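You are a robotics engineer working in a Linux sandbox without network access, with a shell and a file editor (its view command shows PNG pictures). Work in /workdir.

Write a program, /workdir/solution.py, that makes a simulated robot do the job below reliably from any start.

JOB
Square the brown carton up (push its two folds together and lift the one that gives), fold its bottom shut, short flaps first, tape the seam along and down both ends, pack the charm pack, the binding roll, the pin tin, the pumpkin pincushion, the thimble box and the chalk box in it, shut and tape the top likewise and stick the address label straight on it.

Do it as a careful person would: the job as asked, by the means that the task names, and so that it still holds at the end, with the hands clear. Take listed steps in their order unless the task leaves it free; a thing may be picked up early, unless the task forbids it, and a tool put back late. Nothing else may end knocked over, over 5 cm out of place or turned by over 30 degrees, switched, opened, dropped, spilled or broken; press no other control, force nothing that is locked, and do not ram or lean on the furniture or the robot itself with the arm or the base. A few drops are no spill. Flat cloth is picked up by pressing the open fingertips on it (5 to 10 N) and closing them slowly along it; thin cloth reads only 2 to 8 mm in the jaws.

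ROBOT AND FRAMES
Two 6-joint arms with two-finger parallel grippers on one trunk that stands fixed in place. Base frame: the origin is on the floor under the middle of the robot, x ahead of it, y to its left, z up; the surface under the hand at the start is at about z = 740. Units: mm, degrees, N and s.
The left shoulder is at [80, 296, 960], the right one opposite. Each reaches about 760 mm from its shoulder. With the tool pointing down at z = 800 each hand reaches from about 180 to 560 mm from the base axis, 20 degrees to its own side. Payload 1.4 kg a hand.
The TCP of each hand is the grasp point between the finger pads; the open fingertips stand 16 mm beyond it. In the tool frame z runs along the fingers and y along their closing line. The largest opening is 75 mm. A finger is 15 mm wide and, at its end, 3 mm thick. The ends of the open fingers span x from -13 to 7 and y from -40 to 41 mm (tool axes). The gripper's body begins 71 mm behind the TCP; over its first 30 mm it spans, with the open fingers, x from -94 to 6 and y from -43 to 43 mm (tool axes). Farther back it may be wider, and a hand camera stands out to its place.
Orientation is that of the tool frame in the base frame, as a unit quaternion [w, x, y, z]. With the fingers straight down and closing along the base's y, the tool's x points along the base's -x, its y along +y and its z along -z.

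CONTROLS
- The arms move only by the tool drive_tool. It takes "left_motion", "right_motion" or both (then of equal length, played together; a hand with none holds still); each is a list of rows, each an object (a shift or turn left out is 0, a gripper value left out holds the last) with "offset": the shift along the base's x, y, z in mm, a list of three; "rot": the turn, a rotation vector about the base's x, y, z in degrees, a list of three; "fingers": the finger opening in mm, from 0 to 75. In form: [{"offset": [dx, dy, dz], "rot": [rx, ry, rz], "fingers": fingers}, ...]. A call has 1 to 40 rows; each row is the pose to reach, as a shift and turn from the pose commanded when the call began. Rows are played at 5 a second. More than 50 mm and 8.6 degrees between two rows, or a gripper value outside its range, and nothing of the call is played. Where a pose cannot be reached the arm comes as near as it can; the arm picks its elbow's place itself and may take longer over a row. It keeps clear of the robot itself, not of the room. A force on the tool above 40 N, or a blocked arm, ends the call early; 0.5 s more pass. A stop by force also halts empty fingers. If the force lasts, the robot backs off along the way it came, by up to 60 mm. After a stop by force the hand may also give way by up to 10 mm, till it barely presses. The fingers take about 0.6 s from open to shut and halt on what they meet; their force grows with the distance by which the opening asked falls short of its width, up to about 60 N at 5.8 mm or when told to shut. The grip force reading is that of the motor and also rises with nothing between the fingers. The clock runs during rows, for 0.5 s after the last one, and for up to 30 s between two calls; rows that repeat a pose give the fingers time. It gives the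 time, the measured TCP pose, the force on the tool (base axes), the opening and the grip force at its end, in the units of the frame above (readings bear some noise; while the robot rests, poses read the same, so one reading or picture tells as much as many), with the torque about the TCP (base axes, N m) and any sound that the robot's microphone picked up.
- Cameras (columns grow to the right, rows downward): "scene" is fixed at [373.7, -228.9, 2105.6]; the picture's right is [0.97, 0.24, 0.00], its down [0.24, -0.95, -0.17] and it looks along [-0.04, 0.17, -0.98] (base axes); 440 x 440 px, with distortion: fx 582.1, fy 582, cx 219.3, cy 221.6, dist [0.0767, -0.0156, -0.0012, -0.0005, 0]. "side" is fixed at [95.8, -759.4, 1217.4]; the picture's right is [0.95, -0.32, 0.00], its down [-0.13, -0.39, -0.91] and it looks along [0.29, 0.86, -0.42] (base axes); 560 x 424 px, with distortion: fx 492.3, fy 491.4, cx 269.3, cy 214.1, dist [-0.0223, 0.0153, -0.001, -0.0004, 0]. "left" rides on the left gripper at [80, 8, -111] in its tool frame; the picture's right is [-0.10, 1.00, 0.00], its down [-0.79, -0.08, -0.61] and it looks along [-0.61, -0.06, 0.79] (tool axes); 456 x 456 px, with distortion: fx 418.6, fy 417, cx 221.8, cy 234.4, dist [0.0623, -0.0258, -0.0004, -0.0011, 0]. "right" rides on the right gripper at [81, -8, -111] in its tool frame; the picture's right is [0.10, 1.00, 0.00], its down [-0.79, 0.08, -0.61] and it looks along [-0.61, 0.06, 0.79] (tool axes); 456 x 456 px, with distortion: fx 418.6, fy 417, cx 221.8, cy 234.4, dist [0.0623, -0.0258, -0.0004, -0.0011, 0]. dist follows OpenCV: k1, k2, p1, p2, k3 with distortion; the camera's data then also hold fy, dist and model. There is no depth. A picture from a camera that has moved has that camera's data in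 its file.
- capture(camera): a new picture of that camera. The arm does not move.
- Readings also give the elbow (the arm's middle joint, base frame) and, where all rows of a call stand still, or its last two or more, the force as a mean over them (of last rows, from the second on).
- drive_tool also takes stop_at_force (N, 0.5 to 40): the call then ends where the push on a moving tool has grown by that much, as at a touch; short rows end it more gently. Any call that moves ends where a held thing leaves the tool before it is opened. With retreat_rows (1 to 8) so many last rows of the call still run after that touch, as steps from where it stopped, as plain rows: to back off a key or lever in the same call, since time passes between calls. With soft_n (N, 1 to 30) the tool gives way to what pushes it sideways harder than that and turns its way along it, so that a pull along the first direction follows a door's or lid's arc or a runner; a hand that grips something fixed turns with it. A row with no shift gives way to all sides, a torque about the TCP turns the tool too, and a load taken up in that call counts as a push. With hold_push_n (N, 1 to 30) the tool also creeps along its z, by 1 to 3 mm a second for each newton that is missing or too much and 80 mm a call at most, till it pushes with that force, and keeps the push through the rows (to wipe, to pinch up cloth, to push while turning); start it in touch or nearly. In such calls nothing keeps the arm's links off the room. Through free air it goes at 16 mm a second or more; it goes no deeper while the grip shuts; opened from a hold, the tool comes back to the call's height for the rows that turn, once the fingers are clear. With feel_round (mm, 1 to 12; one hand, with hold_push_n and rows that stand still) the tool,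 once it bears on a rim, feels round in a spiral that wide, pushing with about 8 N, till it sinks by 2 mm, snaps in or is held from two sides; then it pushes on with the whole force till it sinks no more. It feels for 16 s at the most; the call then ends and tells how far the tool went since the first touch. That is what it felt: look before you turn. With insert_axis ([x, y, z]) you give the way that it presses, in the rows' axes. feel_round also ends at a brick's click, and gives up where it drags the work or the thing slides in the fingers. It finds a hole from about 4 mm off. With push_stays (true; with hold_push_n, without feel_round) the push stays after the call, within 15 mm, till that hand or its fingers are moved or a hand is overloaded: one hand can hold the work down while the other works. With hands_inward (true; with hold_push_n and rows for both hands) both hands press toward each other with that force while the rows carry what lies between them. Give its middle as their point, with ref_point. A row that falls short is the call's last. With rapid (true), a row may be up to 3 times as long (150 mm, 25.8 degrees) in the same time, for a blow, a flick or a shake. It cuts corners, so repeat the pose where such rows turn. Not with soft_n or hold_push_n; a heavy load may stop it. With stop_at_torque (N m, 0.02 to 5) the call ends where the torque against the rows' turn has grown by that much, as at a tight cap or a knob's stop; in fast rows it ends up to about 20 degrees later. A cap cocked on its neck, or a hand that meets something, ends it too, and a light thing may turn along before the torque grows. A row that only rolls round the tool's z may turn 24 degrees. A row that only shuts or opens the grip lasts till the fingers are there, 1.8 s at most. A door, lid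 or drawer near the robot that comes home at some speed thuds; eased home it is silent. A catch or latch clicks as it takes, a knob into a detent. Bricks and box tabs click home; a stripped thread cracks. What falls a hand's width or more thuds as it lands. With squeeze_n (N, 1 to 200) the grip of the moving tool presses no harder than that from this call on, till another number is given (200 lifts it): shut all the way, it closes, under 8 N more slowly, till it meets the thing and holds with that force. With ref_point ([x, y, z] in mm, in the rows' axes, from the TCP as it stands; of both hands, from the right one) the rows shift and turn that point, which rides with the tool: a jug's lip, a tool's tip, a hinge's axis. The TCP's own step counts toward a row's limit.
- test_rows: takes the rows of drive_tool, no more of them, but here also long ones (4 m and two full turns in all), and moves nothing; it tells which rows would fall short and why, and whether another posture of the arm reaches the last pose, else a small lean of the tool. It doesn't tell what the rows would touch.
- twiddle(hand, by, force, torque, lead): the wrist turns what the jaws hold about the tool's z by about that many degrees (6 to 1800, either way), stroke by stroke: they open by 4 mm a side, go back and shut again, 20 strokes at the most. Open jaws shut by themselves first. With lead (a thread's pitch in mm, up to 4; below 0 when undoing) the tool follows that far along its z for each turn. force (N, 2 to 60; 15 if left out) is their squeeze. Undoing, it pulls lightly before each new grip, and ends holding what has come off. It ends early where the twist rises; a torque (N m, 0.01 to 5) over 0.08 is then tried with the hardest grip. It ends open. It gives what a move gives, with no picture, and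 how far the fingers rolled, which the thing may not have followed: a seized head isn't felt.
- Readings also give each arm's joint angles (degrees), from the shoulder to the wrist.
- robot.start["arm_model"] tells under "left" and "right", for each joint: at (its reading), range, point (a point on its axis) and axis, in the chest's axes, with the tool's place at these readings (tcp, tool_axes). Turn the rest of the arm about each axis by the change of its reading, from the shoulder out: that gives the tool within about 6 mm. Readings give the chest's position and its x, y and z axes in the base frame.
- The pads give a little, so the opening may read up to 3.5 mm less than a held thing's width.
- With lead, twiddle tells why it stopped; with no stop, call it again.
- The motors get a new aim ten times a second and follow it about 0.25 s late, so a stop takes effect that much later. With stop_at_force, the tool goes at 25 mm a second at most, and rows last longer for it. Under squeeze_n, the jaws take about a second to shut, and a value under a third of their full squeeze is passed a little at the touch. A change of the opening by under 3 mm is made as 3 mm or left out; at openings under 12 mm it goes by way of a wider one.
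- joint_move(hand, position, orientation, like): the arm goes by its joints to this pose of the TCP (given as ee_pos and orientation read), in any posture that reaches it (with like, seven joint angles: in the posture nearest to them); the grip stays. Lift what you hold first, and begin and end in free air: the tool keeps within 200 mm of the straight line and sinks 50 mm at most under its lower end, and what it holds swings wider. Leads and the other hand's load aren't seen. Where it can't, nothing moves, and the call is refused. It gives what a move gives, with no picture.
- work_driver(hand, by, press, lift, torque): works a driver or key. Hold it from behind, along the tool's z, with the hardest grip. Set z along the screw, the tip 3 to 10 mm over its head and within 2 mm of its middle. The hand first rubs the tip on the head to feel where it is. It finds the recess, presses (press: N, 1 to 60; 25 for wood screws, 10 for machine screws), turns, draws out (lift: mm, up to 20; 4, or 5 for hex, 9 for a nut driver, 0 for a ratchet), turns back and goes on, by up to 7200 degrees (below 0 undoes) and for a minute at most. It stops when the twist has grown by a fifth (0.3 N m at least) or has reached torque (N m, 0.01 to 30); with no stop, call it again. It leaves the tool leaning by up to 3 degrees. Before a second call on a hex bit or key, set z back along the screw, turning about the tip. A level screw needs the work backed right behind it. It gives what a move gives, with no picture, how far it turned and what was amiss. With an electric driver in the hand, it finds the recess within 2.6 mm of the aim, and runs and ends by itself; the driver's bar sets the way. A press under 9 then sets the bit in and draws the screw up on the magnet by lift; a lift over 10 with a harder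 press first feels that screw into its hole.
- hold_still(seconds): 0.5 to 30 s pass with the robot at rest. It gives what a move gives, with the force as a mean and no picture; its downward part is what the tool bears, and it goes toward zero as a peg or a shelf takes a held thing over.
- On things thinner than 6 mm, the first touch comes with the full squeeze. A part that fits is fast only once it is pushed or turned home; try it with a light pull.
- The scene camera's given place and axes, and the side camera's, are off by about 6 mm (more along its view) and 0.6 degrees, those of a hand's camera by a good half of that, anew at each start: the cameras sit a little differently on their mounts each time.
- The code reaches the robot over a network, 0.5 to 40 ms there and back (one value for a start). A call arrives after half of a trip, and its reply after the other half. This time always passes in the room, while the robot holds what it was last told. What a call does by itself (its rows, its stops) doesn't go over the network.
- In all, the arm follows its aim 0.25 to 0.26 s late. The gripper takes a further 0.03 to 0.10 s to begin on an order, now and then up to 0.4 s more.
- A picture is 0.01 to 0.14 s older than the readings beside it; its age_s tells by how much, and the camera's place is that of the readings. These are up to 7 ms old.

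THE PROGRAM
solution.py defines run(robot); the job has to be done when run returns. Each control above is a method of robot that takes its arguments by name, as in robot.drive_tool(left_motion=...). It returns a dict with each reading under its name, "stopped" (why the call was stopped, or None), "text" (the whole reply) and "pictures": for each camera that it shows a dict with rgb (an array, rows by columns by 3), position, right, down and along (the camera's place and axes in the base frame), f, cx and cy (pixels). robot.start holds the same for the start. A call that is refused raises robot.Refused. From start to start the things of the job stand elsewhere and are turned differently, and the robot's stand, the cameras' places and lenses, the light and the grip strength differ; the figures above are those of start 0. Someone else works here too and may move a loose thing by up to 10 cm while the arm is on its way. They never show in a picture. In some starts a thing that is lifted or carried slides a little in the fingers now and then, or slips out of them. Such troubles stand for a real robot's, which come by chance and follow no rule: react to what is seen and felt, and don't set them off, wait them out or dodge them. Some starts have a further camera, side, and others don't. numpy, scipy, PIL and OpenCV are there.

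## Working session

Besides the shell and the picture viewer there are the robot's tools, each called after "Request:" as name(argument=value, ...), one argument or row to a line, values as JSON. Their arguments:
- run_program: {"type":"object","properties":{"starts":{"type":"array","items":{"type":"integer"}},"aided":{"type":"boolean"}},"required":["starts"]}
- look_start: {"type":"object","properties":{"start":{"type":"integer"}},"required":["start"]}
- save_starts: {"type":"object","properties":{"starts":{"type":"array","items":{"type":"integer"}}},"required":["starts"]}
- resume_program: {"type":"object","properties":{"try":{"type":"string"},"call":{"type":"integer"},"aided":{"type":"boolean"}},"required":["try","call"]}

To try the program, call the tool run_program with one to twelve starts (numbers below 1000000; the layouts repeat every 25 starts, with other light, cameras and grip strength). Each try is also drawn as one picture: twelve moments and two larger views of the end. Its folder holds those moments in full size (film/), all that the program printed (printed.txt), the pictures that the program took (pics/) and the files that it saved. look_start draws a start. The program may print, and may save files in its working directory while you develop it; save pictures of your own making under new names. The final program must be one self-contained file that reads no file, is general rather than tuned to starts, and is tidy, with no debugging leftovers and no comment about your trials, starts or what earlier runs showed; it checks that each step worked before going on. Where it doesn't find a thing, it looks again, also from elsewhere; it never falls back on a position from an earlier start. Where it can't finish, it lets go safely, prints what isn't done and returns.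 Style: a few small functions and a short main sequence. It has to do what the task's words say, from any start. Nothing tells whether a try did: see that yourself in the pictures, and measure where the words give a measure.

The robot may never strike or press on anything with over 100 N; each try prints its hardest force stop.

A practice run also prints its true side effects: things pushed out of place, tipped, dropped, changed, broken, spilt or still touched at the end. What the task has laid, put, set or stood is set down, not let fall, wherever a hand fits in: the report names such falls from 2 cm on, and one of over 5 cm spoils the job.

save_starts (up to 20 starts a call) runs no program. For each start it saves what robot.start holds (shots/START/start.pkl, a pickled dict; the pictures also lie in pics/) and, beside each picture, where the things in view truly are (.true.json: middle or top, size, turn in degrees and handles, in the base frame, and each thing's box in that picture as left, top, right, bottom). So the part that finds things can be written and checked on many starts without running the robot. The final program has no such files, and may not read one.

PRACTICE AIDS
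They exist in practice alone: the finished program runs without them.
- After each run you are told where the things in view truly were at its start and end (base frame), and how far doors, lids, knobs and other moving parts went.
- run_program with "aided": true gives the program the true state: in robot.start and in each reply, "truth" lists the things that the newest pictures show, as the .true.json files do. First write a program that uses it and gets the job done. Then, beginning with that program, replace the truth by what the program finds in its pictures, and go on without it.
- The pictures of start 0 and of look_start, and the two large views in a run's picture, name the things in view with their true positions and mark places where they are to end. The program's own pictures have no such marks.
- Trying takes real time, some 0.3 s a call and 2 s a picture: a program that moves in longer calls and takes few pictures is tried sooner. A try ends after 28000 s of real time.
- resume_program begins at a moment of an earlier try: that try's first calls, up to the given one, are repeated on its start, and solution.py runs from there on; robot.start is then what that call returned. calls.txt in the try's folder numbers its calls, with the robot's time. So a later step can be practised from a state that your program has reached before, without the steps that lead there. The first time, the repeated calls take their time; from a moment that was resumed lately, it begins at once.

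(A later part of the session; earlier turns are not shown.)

```bash
cd /workdir; f(){ sed 's/\. / /g; s/\.\]/]/g; s/: the held thing left the tool.*/ SLIP/' | cut -c1-150; }; sed -n '/STEP 75/,/STEP [0-9]* square_up/p' runs/103_start182/log.txt | grep -v "^carton\|fold " | f; sed -n '/STEP 463/,/STEP 479/p' runs/103_start182/log.txt | f; echo ----189;  sed -n '/STEP 72/,/STEP 167/p' runs/103_start189/log.txt | grep "^squar\|^shift\|^drag\|^MOVED" | uniq | f; echo ---190;  sed -n '/STEP 285/,/TROUBLE/p' runs/103_start190/log.txt | f;  sed -n '/STEP 808/,/STEP 879/p' runs/103_start190/log.txt | f
```

```text
STEP 75 open_flat
squaring [20 -22] 12.9 -30 3.4
shift charm r [412 252] -3.2
shift bindi r [244 252] -2.9
binding roll [202.1 235.2 0 ] 0.40 0.30
shift bindi r [244 252] -4.3
drag 75 -7.0
TROUBLE the left hand has no room to slide the carton 
STEP 92 open_flat
squaring [20 -22] 12.9 -30 3.4
shift bindi r [244 252] -4.3
shift charm r [412 252] -3.2
drag 2 14.8
drag 2 14.8
still [0.4 -0.7 0.1] 0.73
#112 dragged [-27 19 -7] [10 9 -2] carton[327 -8 742] y-81 t0 BW=178 LW=2 RW=2
squaring [-3 -1] 8.9 -30 4.7
shift bindi r [244 252] -4.3
shift charm r [460 228] -3.2
drag 0 15.0
drag 2 14.8
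still [0.2 -1.2 0.4] 0.77
#133 dragged [3 1 -2] [-5 -5 -4] carton[376 -40 742] y-102 t0
squaring [1 3] 1.4 -30 3.4
shift bindi r [244 252] -4.3
shift charm r [412 252] -3.2
drag 0 15.0
drag 2 14.8
still [1 -1.2 0 ] 0.76
#154 dragged [1 2 -2] [-2 1 -4] carton[360 -33 742] y-92 t0
squaring [0 0] 0.0 -30 9.5
shift bindi r [244 252] -4.3
shift charm r [412 252] -3.2
still [-0 -2.9 0 ] 0.73
#184 track [362 -82 785] yaw -4 err [-2.7 0.5 0.4] 0.2 skew -54 flaps [0 0 0 0] ['0.69', '0.65'] carton[368 -25 742] y-94 t0 BW=145 LW=35
STEP 184 square_up
STEP 463 pack charm pack
stow charm 18 0 0 -2 0 0.8
shift charm r [268 36] -3.2
TROUBLE there is no room to move the charm pack 
#479 track [425 -151 793] yaw 36 err [-2.5 0.1 1 ] -0.0 skew 1 flaps [0 0 0 0] ['0.59'] 
STEP 479 pack charm pack
----189
squaring [22 128] 1.7 0 2.6
shift charm l [484 204] 9.5
shift bindi l [628 180] 10.0
shift chalk r [604 -108] 10.0
shift chalk r [604 -108] 9.5
shift pin t r [628 -300] 9.7
shift pin t r [628 -300] 10.0
shift pumpk r [244 -444] 8.3
shift pumpk r [244 -444] 8.1
squaring [22 149] 5.6 0 3.2
drag 0 15.0
drag 38 -5.9
---190
STEP 285 tape
gun [468 -590.5 14.9] 0.49 0.35
#294 took gun 
#299 track [442 -184 861] yaw 32 err [-2 -3.4 0 ] 0.9 skew -1 flaps [51 72 47 72] ['0.53'] 
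#302 seam 1 
#306 seam 5 
#310 seam 8 
#312 seam 8 
#317 seam held BB=90 FB=90 LB=90 RB=90
roll (-122, -42, 42) [-1 -2 -2] [1 -2 -4]
 #320 drive_tool None ['heard: rip, rip']
roll (-116, -11, 42) [-3 1 -6] [0 -6 -6]
roll (-116, -11, 42) [-2 1 -1] [-1 -6 -5]
#322 wall 
roll (-90, 17, 5) [0 -1 -0] [2 -1 -4]
 #324 drive_tool None ['heard: rip']
roll (-58, 13, 5) [-3 6 -4] [-1 -1 2]
#325 mid carton[382 -219 861] y-59 t90
 #330 drive_tool None ['heard: rip, rip, rip, rip, rip']
 #331 drive_tool None ['heard: rip']
roll (50, 14, -54) [-6 -6 -5] [-1 -3 3]
 #332 drive_tool None ['heard: rip']
roll (50, 14, -54) [-3 -4 -5] [-1 -1 3]
roll (50, 14, -54) [-0 -1 -5] [-3 -1 1]
aside [-3.3 -7.6 -5.6] 5.3
 #339 drive_tool None ['heard: rip']
roll (92, 14, -54) [-5 -8 -5] [-1 -2 1]
roll (92, 14, -54) [-4 -5 -5] [-1 -1 2]
roll (92, 14, -54) [-1 0 -5] [-0 -1 2]
#342 end carton[382 -218 861] y-59 t90
roll (122, 10, -54) [0 -3 1] [-0 -1 -3]
roll (123, -10, -54) [2 -1 4] [0 -0 -3]
 #345 drive_tool None ['heard: rip']
roll (115, -43, -54) [-35 -78 53] [-1 1 4]
TROUBLE the roller has left its way 
STEP 808 tape
gun [472.9 -592.5 16.8] 0.49 0.36
#818 took gun 
#823 track [433 -182 793] yaw 32 err [-1.8 -3.1 1 ] 0.8 skew 2 flaps [45 72 48 72] ['0.54'] 
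#825 seam 0 
#830 seam 6 
#833 seam 7 
#835 seam 7 
#840 seam held carton[497 -142 792] y-59 t90 BT=90 FT=90 LT=90 RT=90
 #841 drive_tool stopped in row 5 (right hand) SLIP
TROUBLE an arm was stopped 
#859 track [429 -176 793] yaw 33 err [-1.2 -4.1 1 ] 0.5 skew -0 flaps [90 90 90 90] ['0.54', '0.53'] carton[491 -134 792] y-58 t90 BT=52 FT=52 LT=87 R
STEP 859 tape
gun [510.5 -599.2 38 ] 0.48 0.47
rest [-160 -140] 0.0 -58.9
TROUBLE there is no room to turn the gun 
#879 track [429 -176 793] yaw 32 err [-1.3 -3.6 1 ] 0.4 skew -0 flaps [90 90 90 90] ['0.55'] 
STEP 879 tape
```

```bash
cd /workdir && f(){ sed 's/\. / /g; s/\.\]/]/g; s/: the held thing left the tool.*/ SLIP/' | cut -c1-150; }; sed -n '/STEP 820/,/TROUBLE/p' runs/103_start188/log.txt | grep -v "seam [0-9]" | f; echo; sed -n '/STEP 368/,/TROUBLE/p' runs/103_start185/log.txt | tail -4 | f; cat mock.py | cut -c1-250
```

```text
STEP 820 tape
gun [525.7 -396 54.8] 0.62 0.54
#830 took gun 
#835 track [418 -179 793] yaw 28 err skew 0 flaps [45 72 51 72] ['0.55'] 
#857 seam held 
roll (-122, -42, 42) [-2 -3 4] [0 -1 -3]
roll (-122, -42, 42) [0 0 0] [-0 -1 -3]
roll (-116, -11, 42) [1 -1 -5] [0 -5 -6]
roll (-116, -11, 42) [1 -1 0] [2 -7 -5]
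#863 wall BT=90 FT=90 LT=90 RT=90
roll (-90, 17, 5) [2 -2 -0] [-2 1 -5]
roll (-58, 13, 5) [3 -0 2] [1 -2 3]
#866 mid 
roll (50, 14, -54) [-4 -7 1] [-0 0 -1]
roll (50, 14, -54) [-2 -5 0] [-3 -1 4]
roll (50, 14, -54) [-2 -3 0] [-1 -2 3]
aside [-4.9 -6.7 -5.6] 10.6
roll (92, 14, -54) [-5 -13 1] [-1 -2 2]
roll (92, 14, -54) [-3 -5 1] [-2 -2 2]
roll (92, 14, -54) [-0 -2 1] [-0 -2 4]
#883 end carton[481 -141 792] y-62 t90 BT=53
roll (122, 10, -54) [2 -3 2] [0 -1 -4]
roll (123, -10, -54) [3 -2 2] [0 0 -4]
roll (115, -43, -54) [1 2 2] [-1 6 -2]
#887 down 
roll (140, -44, -15) [-1 -0 -1] [-1 -2 -3]
#893 taped [False, False, False, False] 
#910 track [421 -176 793] yaw 27 err [-1 -3.2 1 ] -0.7 skew 1 flaps [90 90 90 90] ['0.63', '0.62'] carton[485 -138 792] y-62 t90 BT=45 FT=52 LT=87 RT=
TROUBLE the tape does not hold 

#395 seam 8 
#400 seam held carton[375 -237 861] y-61 t90 BB=90 FB=90 LB=90 RB=90
 #401 drive_tool stopped in row 4 (right hand) SLIP
TROUBLE an arm was stopped 
# kinematic stand-in for the robot: follows the rows exactly, stops at the table
exec(open('/workdir/off.py').read())
class Mock:
    class Refused(Exception): pass
    def __init__(s,n):
        s.start=pickle.load(open(f'/workdir/shots/{n%25}/start.pkl','rb')); s.t=0; s.calls=0; s.shots=0
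        s.aim={h:Pose(s.start[h+'_ee_pos'],Rotation.from_quat(np.roll(s.start[h+'_orientation'],-1)).as_matrix()) for h in SIDE}; s.w={h:75. for h in SIDE}
        s.mount={h:s.aim[h].inv()*Pose(p['position'],np.column_stack([p[k] for k in('right','down','along')])) for h in SIDE for p in[s.start['pictures'][h]]}
    def reply(s):
        r=dict(t=s.t,stopped=None,text='t: \nheard: rip, snap' if getattr(s,'noisy',0) else 't:',pictures={}); s.calls+=1
        for h,a in s.aim.items():
            a=a+Z*max(0,TABLE-lowest(DEV.g.arms[h].true(joints(h,a)[0]),0)) if DEV.g else a
            r.update({h+'_ee_pos':a.p,h+'_orientation':np.roll(Rotation.from_matrix(a.R).as_quat(),1),h+'_wrist_force':[0,0,0],h+'_gripper_width':s.w[h]})
        return r
    def drive_tool(s,**k):
        n={len(k[h+'_motion']) for h in SIDE if h+'_motion' in k}; assert len(n)==1 and 1<=max(n)<=40,n; s.t+=.5+.2*max(n)
        for h in SIDE:
            a=s.aim[h]
            for row in k.get(h+'_motion',[]):
                b=Pose(a.p+row['offset'],rotmat(row['rot'])@a.R); d=b.gap(s.aim[h]); assert d[0]<50 and d[1]<8.6,d
                s.aim[h]=b; s.w[h]=row.get('fingers',s.w[h]); assert 0<=s.w[h]<=75
        return s.reply()
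    def joint_move(s,**k): return s.reply()
    def hold_still(s,seconds): s.t+=seconds; return s.reply()
    def capture(s,camera):
        r=dict(text='t:',stopped=None); p=dict(s.start['pictures'][camera]); s.shots+=1
        if camera in SIDE: c=s.aim[camera]*s.mount[camera]; p.update(position=c.p,right=c.R[:,0],down=c.R[:,1],along=c.R[:,2])
        r['pictures']={camera:p}; return r
def layout(s):
    os.makedirs('/tmp/m%d'%os.getpid(),exist_ok=True); os.chdir('/tmp/m%d'%os.getpid()); DEV.g=None; DEV.n=0; m=Mock(s); g=Rig(m); os.chdir('/workdir')
    d=pickle.load(open('v/layouts.pkl','rb'))[s]; e,l=d.pop('edge'); F={n:placed(v) for n,v in d.items()}
    g.table=np.uint8((GRID[...,0]>e)&(GRID[...,1]<l)&(GRID[...,0]<e+700))
    g.things={n:[Block(F[n]*Pose(z[2]/2*Z),z)] for n,(_,z,_) in GOODS.items()}
    g.things.update(carton=[Block(F['carton']*Pose(6*Z),(242,340,12))],gun=bulk('gun',F['gun']),label=[Block(F['label']*Pose((37.5,0,38)),(118,120,76)),Block(F['label']*Pose(75*Z),(90,56,2))],
      boards=[Block(Pose((e+420,l-490,TABLE),rotmat(30*Y))*Pose((31,0,150)),(64,426,310))],clutter=[Block(Pose((e+204,l-945,TABLE+20)),(290,170,40))])
    g.play({h:[(PARK[h],0*Z)] for h in SIDE}); return g,F,m
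def draw(g,tag='',arms=True,r=3.4):
    im=np.full((int(760/r),int(1150/r),3),40,'uint8'); P=lambda p:np.int32((vec(400,860)-np.asarray(p)[...,1::-1])/r)
    cv2.fillConvexPoly(im,cv2.convexHull(P(GRID[g.table>0])),(70,100,70))
    for n,bs in g.things.items():
        for b in bs: cv2.polylines(im,[cv2.convexHull(P(b.corners))],1,dict(boards=(200,200,200),clutter=(150,150,150),gun=(255,60,60),carton=(255,170,60),label=(255,255,255)).get(n,(255,255,0)))
    for h,a in g.arms.items():
        cv2.circle(im,P(shoulder(h)),5,(0,200,255),-1)
        if arms:
            for p,k in zip(*arm_balls(a,a.pose,a.width)): cv2.circle(im,P(p),int(k/r),(0,200,255) if h=='left' else (200,120,255))
    cv2.putText(im,str(tag),(2,14),0,.5,(255,255,255)); return im
def mock_of(r,n):
    g=rig_of(r,n); m=Mock(0); os.makedirs('/tmp/mo',exist_ok=True); DEV.f=open('/tmp/mo/l','w'); DEV.st=open('/tmp/mo/s','wb'); DEV.vf=open('/tmp/mo/v','wb'); DEV.g=None
    m.aim={h:a.aim for h,a in g.arms.items()}; m.w={h:float(np.clip(a.width,0,75)) for h,a in g.arms.items()}; g.robot=m; m.noisy=1; g.note(m.reply()); return g
```

```bash
cd /workdir && wc -l src/*.py && cat src/base.py src/plan.py
```

```text
   342 src/base.py
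   462 src/carton.py
    67 src/dev.py
    52 src/dev0.py
   295 src/goods.py
    79 src/main.py
   208 src/plan.py
   248 src/sight.py
   158 src/tape.py
   255 src/things.py
  2166 total
import contextlib
import dataclasses
import functools
import itertools
import math
import re

import cv2
import numpy as np
from scipy.spatial.distance import cdist
from scipy.spatial.transform import Rotation

TABLE = 740.0
X, Y, Z = np.eye(3)
FINGERTIPS = 16 * Z  # in tool axes
SIDE = {"left": 1.0, "right": -1.0}
OTHER = {"left": "right", "right": "left"}
LIMITS = np.array([[-148, 173], [-88, 118], [20, 175], [-88, 88], [2, 178], [-118, 118]], float)
SAG = np.array([0, 0.055, 0.07, 0.3, 0.9, 0])  # degrees for each N m at a joint
PLAY = 0.1  # degrees of slack either way in the first joint
FRICTION = np.array([0.3, 0.7, 0.7, 0.07, 0.03, 0.03])  # N m
STIFFNESS = np.radians([80, 80, 80, 10, 10, 10])  # N m for each degree that a motor trails its aim


class Failed(Exception):
    """A step could not be done."""


class NoRoom(Failed):
    """A thing was left where it is, for want of room."""


def check(condition, trouble):
    if not condition:
        raise Failed(trouble)


# ---------------------------------------------------------------- geometry

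def vec(*a):
    return np.array(a, float)


def norm(v):
    return float(np.linalg.norm(v))


def unit(v):
    return np.asarray(v, float) / norm(v)


def wrap(deg, period=360.0):
    return (deg + period / 2) % period - period / 2


def cos(deg):
    return np.cos(np.radians(deg))


def sin(deg):
    return np.sin(np.radians(deg))


def heading(v):
    return math.degrees(math.atan2(v[1], v[0]))


def rotmat(v):
    return cv2.Rodrigues(np.radians(np.asarray(v, float)))[0]


def rotvec(R):
    return np.degrees(Rotation.from_matrix(R).as_rotvec())


class Pose:
    """A place and an orientation; pose * pose chains them and pose * points moves points."""

    def __init__(self, p=(0, 0, 0), R=None):
        self.p = np.array(p, float)
        self.R = np.eye(3) if R is None else R

    def __mul__(self, other):
        if isinstance(other, Pose):
            return Pose(self.p + self.R @ other.p, self.R @ other.R)
        return np.asarray(other, float) @ self.R.T + self.p

    def __add__(self, shift):
        return Pose(self.p + shift, self.R)

    def inv(self):
        return Pose(-self.R.T @ self.p, self.R.T)

    def toward(self, other, share):
        return Pose(self.p + share * (other.p - self.p), rotmat(share * rotvec(other.R @ self.R.T)) @ self.R)

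    def gap(self, other):
        """Millimetres and degrees to another pose."""
        return norm(other.p - self.p), norm(rotvec(other.R @ self.R.T))


def axes(along, camera_side):
    """Tool axes with the fingers along one direction and the camera toward another."""
    z = unit(along)
    x = unit(camera_side - z * np.dot(camera_side, z))
    return np.column_stack([x, np.cross(z, x), z])


DOWN = axes(-Z, -X)


# ---------------------------------------------------------------- arm model

def shoulder(hand):
    return vec(60, 300 * SIDE[hand], 960)


def joints(hand, pose):
    """Joint angles for a pose, and by how many degrees they keep inside their ranges."""
    s, R = SIDE[hand], pose.R
    w = pose.p - 166.3 * R[:, 2] - 44.0 * R[:, 0] - shoulder(hand)
    az = math.atan2(w[1], w[0])
    c, n = math.cos(az), math.sin(az)
    A = np.array([[c, n, 0], [-n, c, 0], [0, 0, 1]]) @ R
    yaw = math.asin(max(-1.0, min(1.0, A[1, 2])))
    pitch = math.atan2(-A[2, 2], A[0, 2])
    roll = math.atan2(A[1, 0], A[1, 1])
    r = math.hypot(w[0], w[1]) - 20 - 74 * math.cos(pitch)
    h = w[2] + 74 * math.sin(pitch)
    reach = math.hypot(r, h)
    d = min(max(reach, 20.0), 516.0)
    lift = math.atan2(r, h) - math.acos((264 ** 2 + d * d - 252.24 ** 2) / (528 * d))
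    elbow = math.pi - math.acos((264 ** 2 + 252.24 ** 2 - d * d) / (528 * 252.24)) + 0.24017
    q = np.degrees([-s * az, lift, elbow, pitch + math.pi / 2 - lift - elbow,
                    math.pi / 2 + s * yaw, -s * roll])
    return q, min((q - LIMITS[:, 0]).min(), (LIMITS[:, 1] - q).min(), 515 - reach)


def forward(hand, q):
    """The tool's pose at these joint angles, and each joint's point and axis."""
    s = SIDE[hand]
    links = ((shoulder(hand), -s * Z, q[0]), (20 * X, Y, q[1]), (264 * Z, Y, q[2] - 90),
             (vec(245, 0, 60), Y, q[3]), (74 * X, s * Z, q[4] - 90), (0 * X, -s * X, q[5]))
    p, R, points, hinges = np.zeros(3), np.eye(3), [], []
    for shift, axis, angle in links:
        p = p + R @ shift
        points.append(p)
        hinges.append(R @ axis)
        R = R @ rotmat(axis * angle)
    tool = Pose(p + R @ vec(166.3, 0, -44), R @ np.column_stack([-Z, Y, X]))
    return tool, np.array(points), np.array(hinges)


def sag(hand, q):
    """How far each joint gives under the arm's own weight."""
    tool, P, A = forward(hand, q)
    centres = np.array([(P[1] + P[2]) / 2, (P[2] + P[3]) / 2, P[4], P[4] + 20 * tool.R[:, 2], P[4] + 80 * tool.R[:, 2]])
    weights = vec(1.3, 0.9, 0.45, 0.35, 0.6) * 9.81e-3
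    moments = np.array([weights[max(j - 1, 0):] @ (centres[max(j - 1, 0):] - P[j]) for j in range(6)])
    return SAG * (moments[:, 0] * A[:, 1] - moments[:, 1] * A[:, 0])


def subdivide(hands, a, b):
    """Even steps between two sets of joint angles, each short enough for one row."""
    count, haste = 0.5, 2
    while haste > 1:
        count = math.ceil(count * haste)
        steps = np.linspace(a, b, count + 1)
        ways = [[forward(hand, q[k])[0] for q in steps] for k, hand in enumerate(hands)]
        haste = np.max([p.gap(q) / vec(44, 7.6) for way in ways for p, q in zip(way, way[1:])])
    return steps[1:]


class Arm:
    """One arm, with the errors between what its motors read and where it truly is."""

    def __init__(self, name):
        self.name = name
        self.motors = np.zeros(6)
        self.errors = np.zeros(15)  # joint offsets, base shift, camera shift, camera turn
        self.push = np.zeros(3)  # the force that the tool is to exert
        self.point = FINGERTIPS  # where on the tool it does so
        self.carried = None  # the name of what it carries, and the grasp
        self.load = (0.0, np.zeros(3))  # the weight carried, and where on the tool
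        self.held = np.zeros((0, 4))  # balls that fill what is carried, in tool axes
        self.idle = True  # whether it may be sent out of the other arm's way
        self.astray = False  # whether a stop has left its aim known only roughly

    def true(self, q):
        return forward(self.name, q + self.errors[:6] + sag(self.name, q))[0] + self.errors[6:9]

    def angles(self, pose):
        q = joints(self.name, pose + -self.errors[6:9])[0] - self.errors[:6]
        return q - sag(self.name, q)

    def command(self, pose, push):
        """The motor angles to aim at for the soft arm to stand at a pose while it pushes, short of aiming into the robot's body."""
        q = self.angles(pose)
        tool, P, A = forward(self.name, q)
        moments = np.cross(tool * self.point - P, push) + np.cross(tool * self.load[1] - P, Z * self.load[0])
        torques = (moments * A).sum(1) / 1000
        for share in (1, 0.9, 0.8, 0.7, 0.6, 0.5):
            aim = np.clip(q + share * (torques / STIFFNESS + torques * SAG), *LIMITS.T)
            if not push.any() or off_body(self, aim) > -2:
                break
        return aim

    def give(self, way):
        """The millimetres that the working point yields to a newton in a direction."""
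        tool, P, A = forward(self.name, self.angles(self.goal))
        return (np.cross(A, tool * self.point - P) @ way) ** 2 @ np.radians(1 / STIFFNESS) / 1000

    @property
    def lag(self):
        return self.goal * self.point - self.pose * self.point

    def margin(self, pose):
        q, room = joints(self.name, pose + -self.errors[6:9])
        q = q - self.errors[:6]
        return min(room, (q - LIMITS[:, 0]).min(), (LIMITS[:, 1] - q).min(), (q[2] - 35) / 2)

    def update(self, reply):
        w, x, y, z = reply[self.name + "_orientation"]
        self.read = Pose(reply[self.name + "_ee_pos"], Rotation.from_quat([x, y, z, w]).as_matrix())
        q = joints(self.name, self.read)[0]
        self.motors = vec(np.clip(self.motors[0], q[0] - PLAY, q[0] + PLAY), *q[1:])
        self.force = np.array(reply[self.name + "_wrist_force"])
        self.width = reply[self.name + "_gripper_width"]

    @property
    def q(self):
        """The joint angles, less what the joints give under the tool's push."""
        torques = STIFFNESS * (joints(self.name, self.aim)[0] - self.motors)
        return self.motors - SAG * (torques - np.clip(torques, -FRICTION, FRICTION))

    @property
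    def pose(self):
        return self.true(self.q)


class Rig:
    """The robot, driven in true poses."""

    def __init__(self, robot):
        self.robot = robot
        self.left, self.right = Arm("left"), Arm("right")
        self.arms = {"left": self.left, "right": self.right}
        self.errors = np.zeros(6)  # shift and turn of the scene camera
        self.things = {}  # the blocks that each known thing fills
        self.frames = {}  # where each was last seen
        self.homes = {}  # and where it was first picked up
        self.carton = None
        self.doubts = ()  # how else the carton may be
        self.spot = None  # the frame on the table in which the carton is worked on
        self.table = None  # a map of the table
        self.note(robot.start)
        for arm in self.arms.values():
            arm.aim = arm.read
            arm.goal = arm.pose

    def blocks(self, *but):
        return [b for name, blocks in self.things.items() if name not in but for b in blocks]

    def note(self, reply):
        self.reply = reply
        for arm in self.arms.values():
            arm.update(reply)

    def play(self, tracks, fingers=None, **options):
        """Plays a list of (pose, push) for each hand, easing in and out."""
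        arms = [self.arms[name] for name in tracks]
        stations = [[joints(arm.name, arm.aim)[0]] + [arm.command(*row) for row in tracks[arm.name]] for arm in arms]
        stations = np.array(stations).swapaxes(0, 1)
        for arm in arms:
            arm.idle = False
        steps = [stations[0]] + [q for a, b in zip(stations, stations[1:]) for q in subdivide(list(tracks), a, b)]
        for first in range(0, len(steps) - 1, 38):
            q = np.pad(steps[first:first + 39], ((1, 2), (0, 0), (0, 0)), "edge")
            aims = [[forward(name, a)[0] for a in (q[:-2, k] + q[1:-1, k] + q[2:, k]) / 3] for k, name in enumerate(tracks)]
            for arm, poses in zip(arms, aims):
                rows = [{"offset": (a.p - arm.aim.p).tolist(), "rot": rotvec(a.R @ arm.aim.R.T).tolist()} for a in poses]
                if fingers and arm.name in fingers:
                    rows[0]["fingers"] = float(fingers[arm.name])
                options[arm.name + "_motion"] = rows
            self.note(self.robot.drive_tool(**options))
            short = re.search(r"as far as the arm can: rows? (\d+)", self.reply["text"])
            if self.reply["stopped"]:
                self.break_off({arm: arm.read for arm in self.arms.values()})
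            if short:
                self.break_off({arm: [arm.aim, *poses][int(short[1]) - 1] for arm, poses in zip(arms, aims)})
            for arm, poses in zip(arms, aims):
                arm.aim, (arm.goal, arm.push) = poses[-1], tracks[arm.name][-1]

    def break_off(self, aims):
        """Notes where a call that ended early has left the arms aimed."""
        for arm, aim in aims.items():
            arm.aim, arm.astray = aim, True
            arm.goal, arm.push = arm.pose, np.zeros(3)
        raise Failed("an arm was stopped")

    def settle(self, arm):
        """Tells an arm in free air its aim outright, so that rows count from a known pose again."""
        x, y, z, w = Rotation.from_matrix(arm.aim.R).as_quat()
        with contextlib.suppress(self.robot.Refused):
            self.note(self.robot.joint_move(hand=arm.name, position=arm.aim.p.tolist(), orientation=[w, x, y, z]))
            arm.astray = False

    def move(self, speed=150, spin=36, fingers=None, push=None, rest=0, **goals):
        """Moves the hands in straight lines through their waypoints, in step; a new push builds up on the first leg."""
        ways = {name: goals.pop(name) for name in SIDE if name in goals}
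        ways = {name: [self.arms[name].goal] + (w if isinstance(w, list) else [w]) for name, w in ways.items()}
        pushes = {name: (self.arms[name].push, (push or {}).get(name, np.zeros(3))) for name in ways}
        tracks = {name: [] for name in ways}
        for k in range(1, max(map(len, ways.values()))):
            legs = {name: (w[min(k - 1, len(w) - 1)], w[min(k, len(w) - 1)]) for name, w in ways.items()}
            far, angle = np.max([a.gap(b) for a, b in legs.values()], axis=0)
            change = max(norm(b - a) for a, b in pushes.values()) if k == 1 else 0
            rows = max(1, math.ceil(5 * max(far / speed, angle / spin) + change / 4 - 0.01))
            for name, (a, b) in legs.items():
                old, new = pushes[name]
                tracks[name] += [(a.toward(b, s), new if k > 1 else old + s * (new - old)) for s in np.arange(1, rows + 1) / rows]
        self.play({name: t + t[-1:] * rest for name, t in tracks.items()}, fingers, **goals)

    def lead(self, hand, poses, ways=None, near=4):
        """Leads a hand through poses against a spring, pushing each way as hard as it takes."""
        arm = self.arms[hand]
        force = norm(arm.push)
        for pose, way in zip(poses, ways or itertools.repeat(-Z)):
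            for _ in range(6):
                self.move(speed=60, push={hand: force * way}, **{hand: pose})
                lag = arm.lag @ way
                force = np.clip(force + 1.5 * lag / (arm.give(way) + 0.3), 0, 14)
                if abs(lag) < near:
                    break
            check(lag < 14, "something is in a hand's way")

    def wait(self, seconds):
        self.note(self.robot.hold_still(seconds=seconds))

    def grip(self, rows=2, squeeze=None, **widths):
        options = {} if squeeze is None else {"squeeze_n": squeeze}
        self.play({name: [(self.arms[name].goal, self.arms[name].push)] * rows for name in widths}, widths, **options)


# ---------------------------------------------------------------- keeping clear

CUBE = np.array(list(itertools.product((-1, 1), repeat=3)))


class Block:
    """A box-shaped obstacle."""

    def __init__(self, pose, size):
        self.pose, self.half = pose, np.asarray(size, float) / 2

    @property
    def corners(self):
        return self.pose * (CUBE * self.half)


def upright(p, yaw=0.0):
    return Pose(p, rotmat(yaw * Z))


def tip(p, R):
    """The tool pose with these axes whose fingertips are at p."""
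    return Pose(p - 16 * R[:, 2], R)


def attitudes(hand, p, leans=(10, 22, 34, 46, 58, 68), turns=range(-90, 91, 30), rolls=range(-100, 101, 25)):
    """Tool axes to choose from at a point: leaning away from the shoulder, turned to either side, and rolled."""
    out = heading(p - shoulder(hand))
    return [rotmat((out + t) * Z) @ rotmat(-a * Y) @ rotmat((r - t) * Z) @ DOWN for a in leans for t in turns for r in rolls]


def sticks(R, normal):
    """Whether fingertips with these axes meet a face with their pads; the rest of a finger is slippery."""
    x, y, z = normal @ R
    return abs(x) < -0.9 * z and abs(y) < sin(55)


@functools.cache
def gripper_balls(width):
    """Balls (x, y, z, radius) that fill the gripper in tool axes, the fingertips first."""
    finger = ((16, 2, (-5, 4)), (0, 4.5, (-19, -8, 2)), (-18, 7.5, (-32, -16, -1)), (-34, 10, (-52, -28, -4)), (-52, 12, (-84, -58, -32, -6)))
    balls = [(x, s * (width / 2 + r), z, r) for z, r, xs in finger for x in xs for s in (1, -1)]
    balls += [(x, y, -68, 13) for x in (-82, -57, -32, -7) for y in (-31, 0, 31)]
    balls += [(-44, 0, z, 31) for z in (-95, -120, -145, -170)]
    return np.array(balls + [(x, 0, -117, 8) for x in (0, 20, 40, 60)] + [(88, 0, -113, 22)], float)


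def lowest(pose, width):
    """The height of the gripper's lowest point."""
    balls = gripper_balls(round(width))
    return ((pose * balls[:, :3])[:, 2] - balls[:, 3]).min()


def arm_balls(arm, pose, width):
    """Balls that fill the gripper, the wrist and the arm, and last what it holds."""
    s, q = SIDE[arm.name], joints(arm.name, pose)[0]
    out = vec(cos(q[0]), -s * sin(q[0]), 0)
    pitch = q[1:4].sum() - 90
    ahead, above = out * cos(pitch) - Z * sin(pitch), out * sin(pitch) + Z * cos(pitch)
    wrist = pose * vec(-44, 0, -166.3)
    root = shoulder(arm.name) + 20 * out
    elbow = root + 264 * (out * sin(q[1]) + Z * cos(q[1]))
    shares = np.array([[0], [0.2], [0.4], [0.6], [0.8]])
    links = np.vstack([wrist + 40 * above, wrist + 80 * above, wrist - 37 * ahead,
                       (wrist - 74 * ahead) * (1 - shares) + elbow * shares, elbow * (1 - shares) + root * shares])
    balls = gripper_balls(round(width))
    return (np.vstack([pose * balls[:, :3], links, pose * arm.held[:, :3]]),
            np.concatenate([balls[:, 3], [38] * 8, [72], [38] * 4, arm.held[:, 3]]))


def distances(points, blocks):
    """Signed distance from each point to the nearest block."""
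    p, R, half = (np.array(a) for a in zip(*((b.pose.p, b.pose.R, b.half) for b in blocks)))
    d = np.abs((points - p[:, None]) @ R) - half[:, None]
    return (np.linalg.norm(np.maximum(d, 0), axis=2) + np.minimum(d.max(2), 0)).min(0)


def lining(blocks):
    """Balls (x, y, z, radius) that line the sides of some lying blocks."""
    balls = []
    for block in blocks:
        radius = max(10, block.half.min())
        xs, ys = (np.linspace(-1, 1, 1 + math.ceil(half / radius)) for half in block.half[:2])
        centres = block.pose * ([(x, y, 0) for x in xs for y in ys if 1 in (abs(x), abs(y))] * (block.half - radius))
        balls.append(np.insert(centres, 3, radius, 1))
    return np.vstack(balls)


def apart(blocks, others):
    """The gap between two sets of blocks."""
    balls = lining(blocks)
    return (distances(balls[:, :3], others) - balls[:, 3]).min()


def between(one, other):
    """The gap between two sets of balls."""
    return (cdist(one[0], other[0]) - one[1][:, None] - other[1]).min()


BODY = [Block(Pose(p), size) for p, size in (((55, 300, 930), (115, 115, 140)), ((55, -300, 930), (115, 115, 140)),
                                             ((40, 0, 845), (260, 860, 80)), ((-55, 0, 1300), (80, 80, 900)))]


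def off_body(arm, q):
    """The gap between the robot's body and a hand or its wrist at these motor angles."""
    points, radii = arm_balls(arm, forward(arm.name, q)[0], arm.width)
    return (distances(points[:56], BODY) - radii[:56]).min()


def gap(arm, pose, width, blocks, touched=(), other=None):
    """The millimetres that an arm keeps from everything; its fingertips may meet the table and what is touched."""
    points, radii = balls = arm_balls(arm, pose, width)
    gaps = [(points[10:, 2] - radii[10:]).min() + 8 - TABLE]
    if (distances(points[:56], BODY) - radii[:56]).min() < 45:
        gaps.append(off_body(arm, arm.angles(pose)))
    if blocks:
        gaps.append((distances(points, blocks) - radii).min())
    if touched:
        gaps.append((distances(points[16:], touched) - radii[16:]).min())
    if other:
        gaps.append(between(balls, other) - 10)
    return min(gaps)


def room(arm, pose, *surroundings):
    """The least that a pose leaves to spare, in degrees of a joint or in millimetres."""
    margin = arm.margin(pose)
    return margin - 50 if margin < 0 else min(margin, gap(arm, pose, *surroundings))


def route(hand, start, end, spare):
    """Joint angles that lead from start to end and keep clear, grown as a tree from either end."""
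    ends = [(q, spare(q) - 2) for q in (start, end)]

    def free(a, b):
        steps = np.linspace(a, b, 2 + int(np.abs(b - a).max() / 2))
        return all(spare(q) >= min(20, *(least + norm(q - e) / 2 for e, least in ends)) for q in steps[::-1])

    if free(start, end):
        return [start, end]
    trees, rng = ([[start]], [[end]]), np.random.default_rng(0)
    for k in range(3000):
        mine, theirs = trees[k % 2], trees[1 - k % 2]
        way = mine[int(len(mine) * rng.random() ** 2)]
        q = np.clip(way[-1] + rng.normal(0, 1, 6) * rng.uniform(5, 30), LIMITS[:, 0] + 8, LIMITS[:, 1] - 8)
        if k % 4 < 2:
            q = joints(hand, forward(hand, way[-1])[0] + (rng.normal(0, 0.6, 3) + Z) * rng.uniform(10, 70))[0].clip(*LIMITS.T)
        if free(way[-1], q):
            mine.append(way + [q])
            near = min(theirs, key=lambda w: norm(w[-1] - q))
            if free(q, near[-1]):
                return (mine[-1] + near[::-1])[::-1 if k % 2 else 1]
    raise Failed("no free way for the arm")


def partner(g, hand):
    """The balls of the other arm, unless it can make way."""
    other = g.arms[OTHER[hand]]
    return None if other.idle else arm_balls(other, other.pose, other.width)


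def travel(g, hand, goal, width=None):
    """Takes a hand to a pose, clear of everything, and sets its fingers."""
    arm, other, blocks = g.arms[hand], g.arms[OTHER[hand]], g.blocks()
    start, end = arm.angles(arm.goal), arm.angles(goal)
    if width is not None and width < arm.width - 5:
        g.grip(**{hand: width})
    arm.idle, balls = False, arm_balls(other, other.pose, other.width)
    if other.idle and min(between(arm_balls(arm, arm.true(q), 75), balls) for q in np.linspace(start, end, 12)) < 50:
        park(g, other.name)
        balls = arm_balls(other, other.pose, other.width)

    def spare(q):
        pose = forward(hand, q)[0]
        sound = norm(joints(hand, pose)[0] - q) < 1 and norm((pose * vec(-44, 0, -166) - shoulder(hand))[:2]) > 70
        return gap(arm, arm.true(q), max(arm.width, width or 0), blocks, (), balls) if sound else -np.inf

    if arm.margin(goal) < -5 or spare(end) < -5:
        raise Failed(f"the {hand} hand cannot get to {np.round(goal.p)}")
    g.play({hand: [(arm.true(q), 0 * Z) for q in route(hand, start, end, spare)[1:]]}, None if width is None else {hand: width})
    if arm.astray:
        g.settle(arm)


def best(options, rate):
    """The option whose worst rating is highest, and that rating; rate yields an option's ratings one by one."""
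    winner, record = None, -np.inf
    for option in options:
        worst = np.inf
        for rating in rate(option):
            worst = min(worst, rating)
            if worst <= record:
                break
        else:
            winner, record = option, worst
    return winner, record


PARK = {hand: Pose((230, 480 * s, 990), rotmat(30 * s * Z) @ DOWN) for hand, s in SIDE.items()}


def park(g, *hands):
    for hand in hands or SIDE:
        if g.arms[hand].goal.gap(PARK[hand])[0] > 20:
            travel(g, hand, PARK[hand])
        g.arms[hand].idle = True
```

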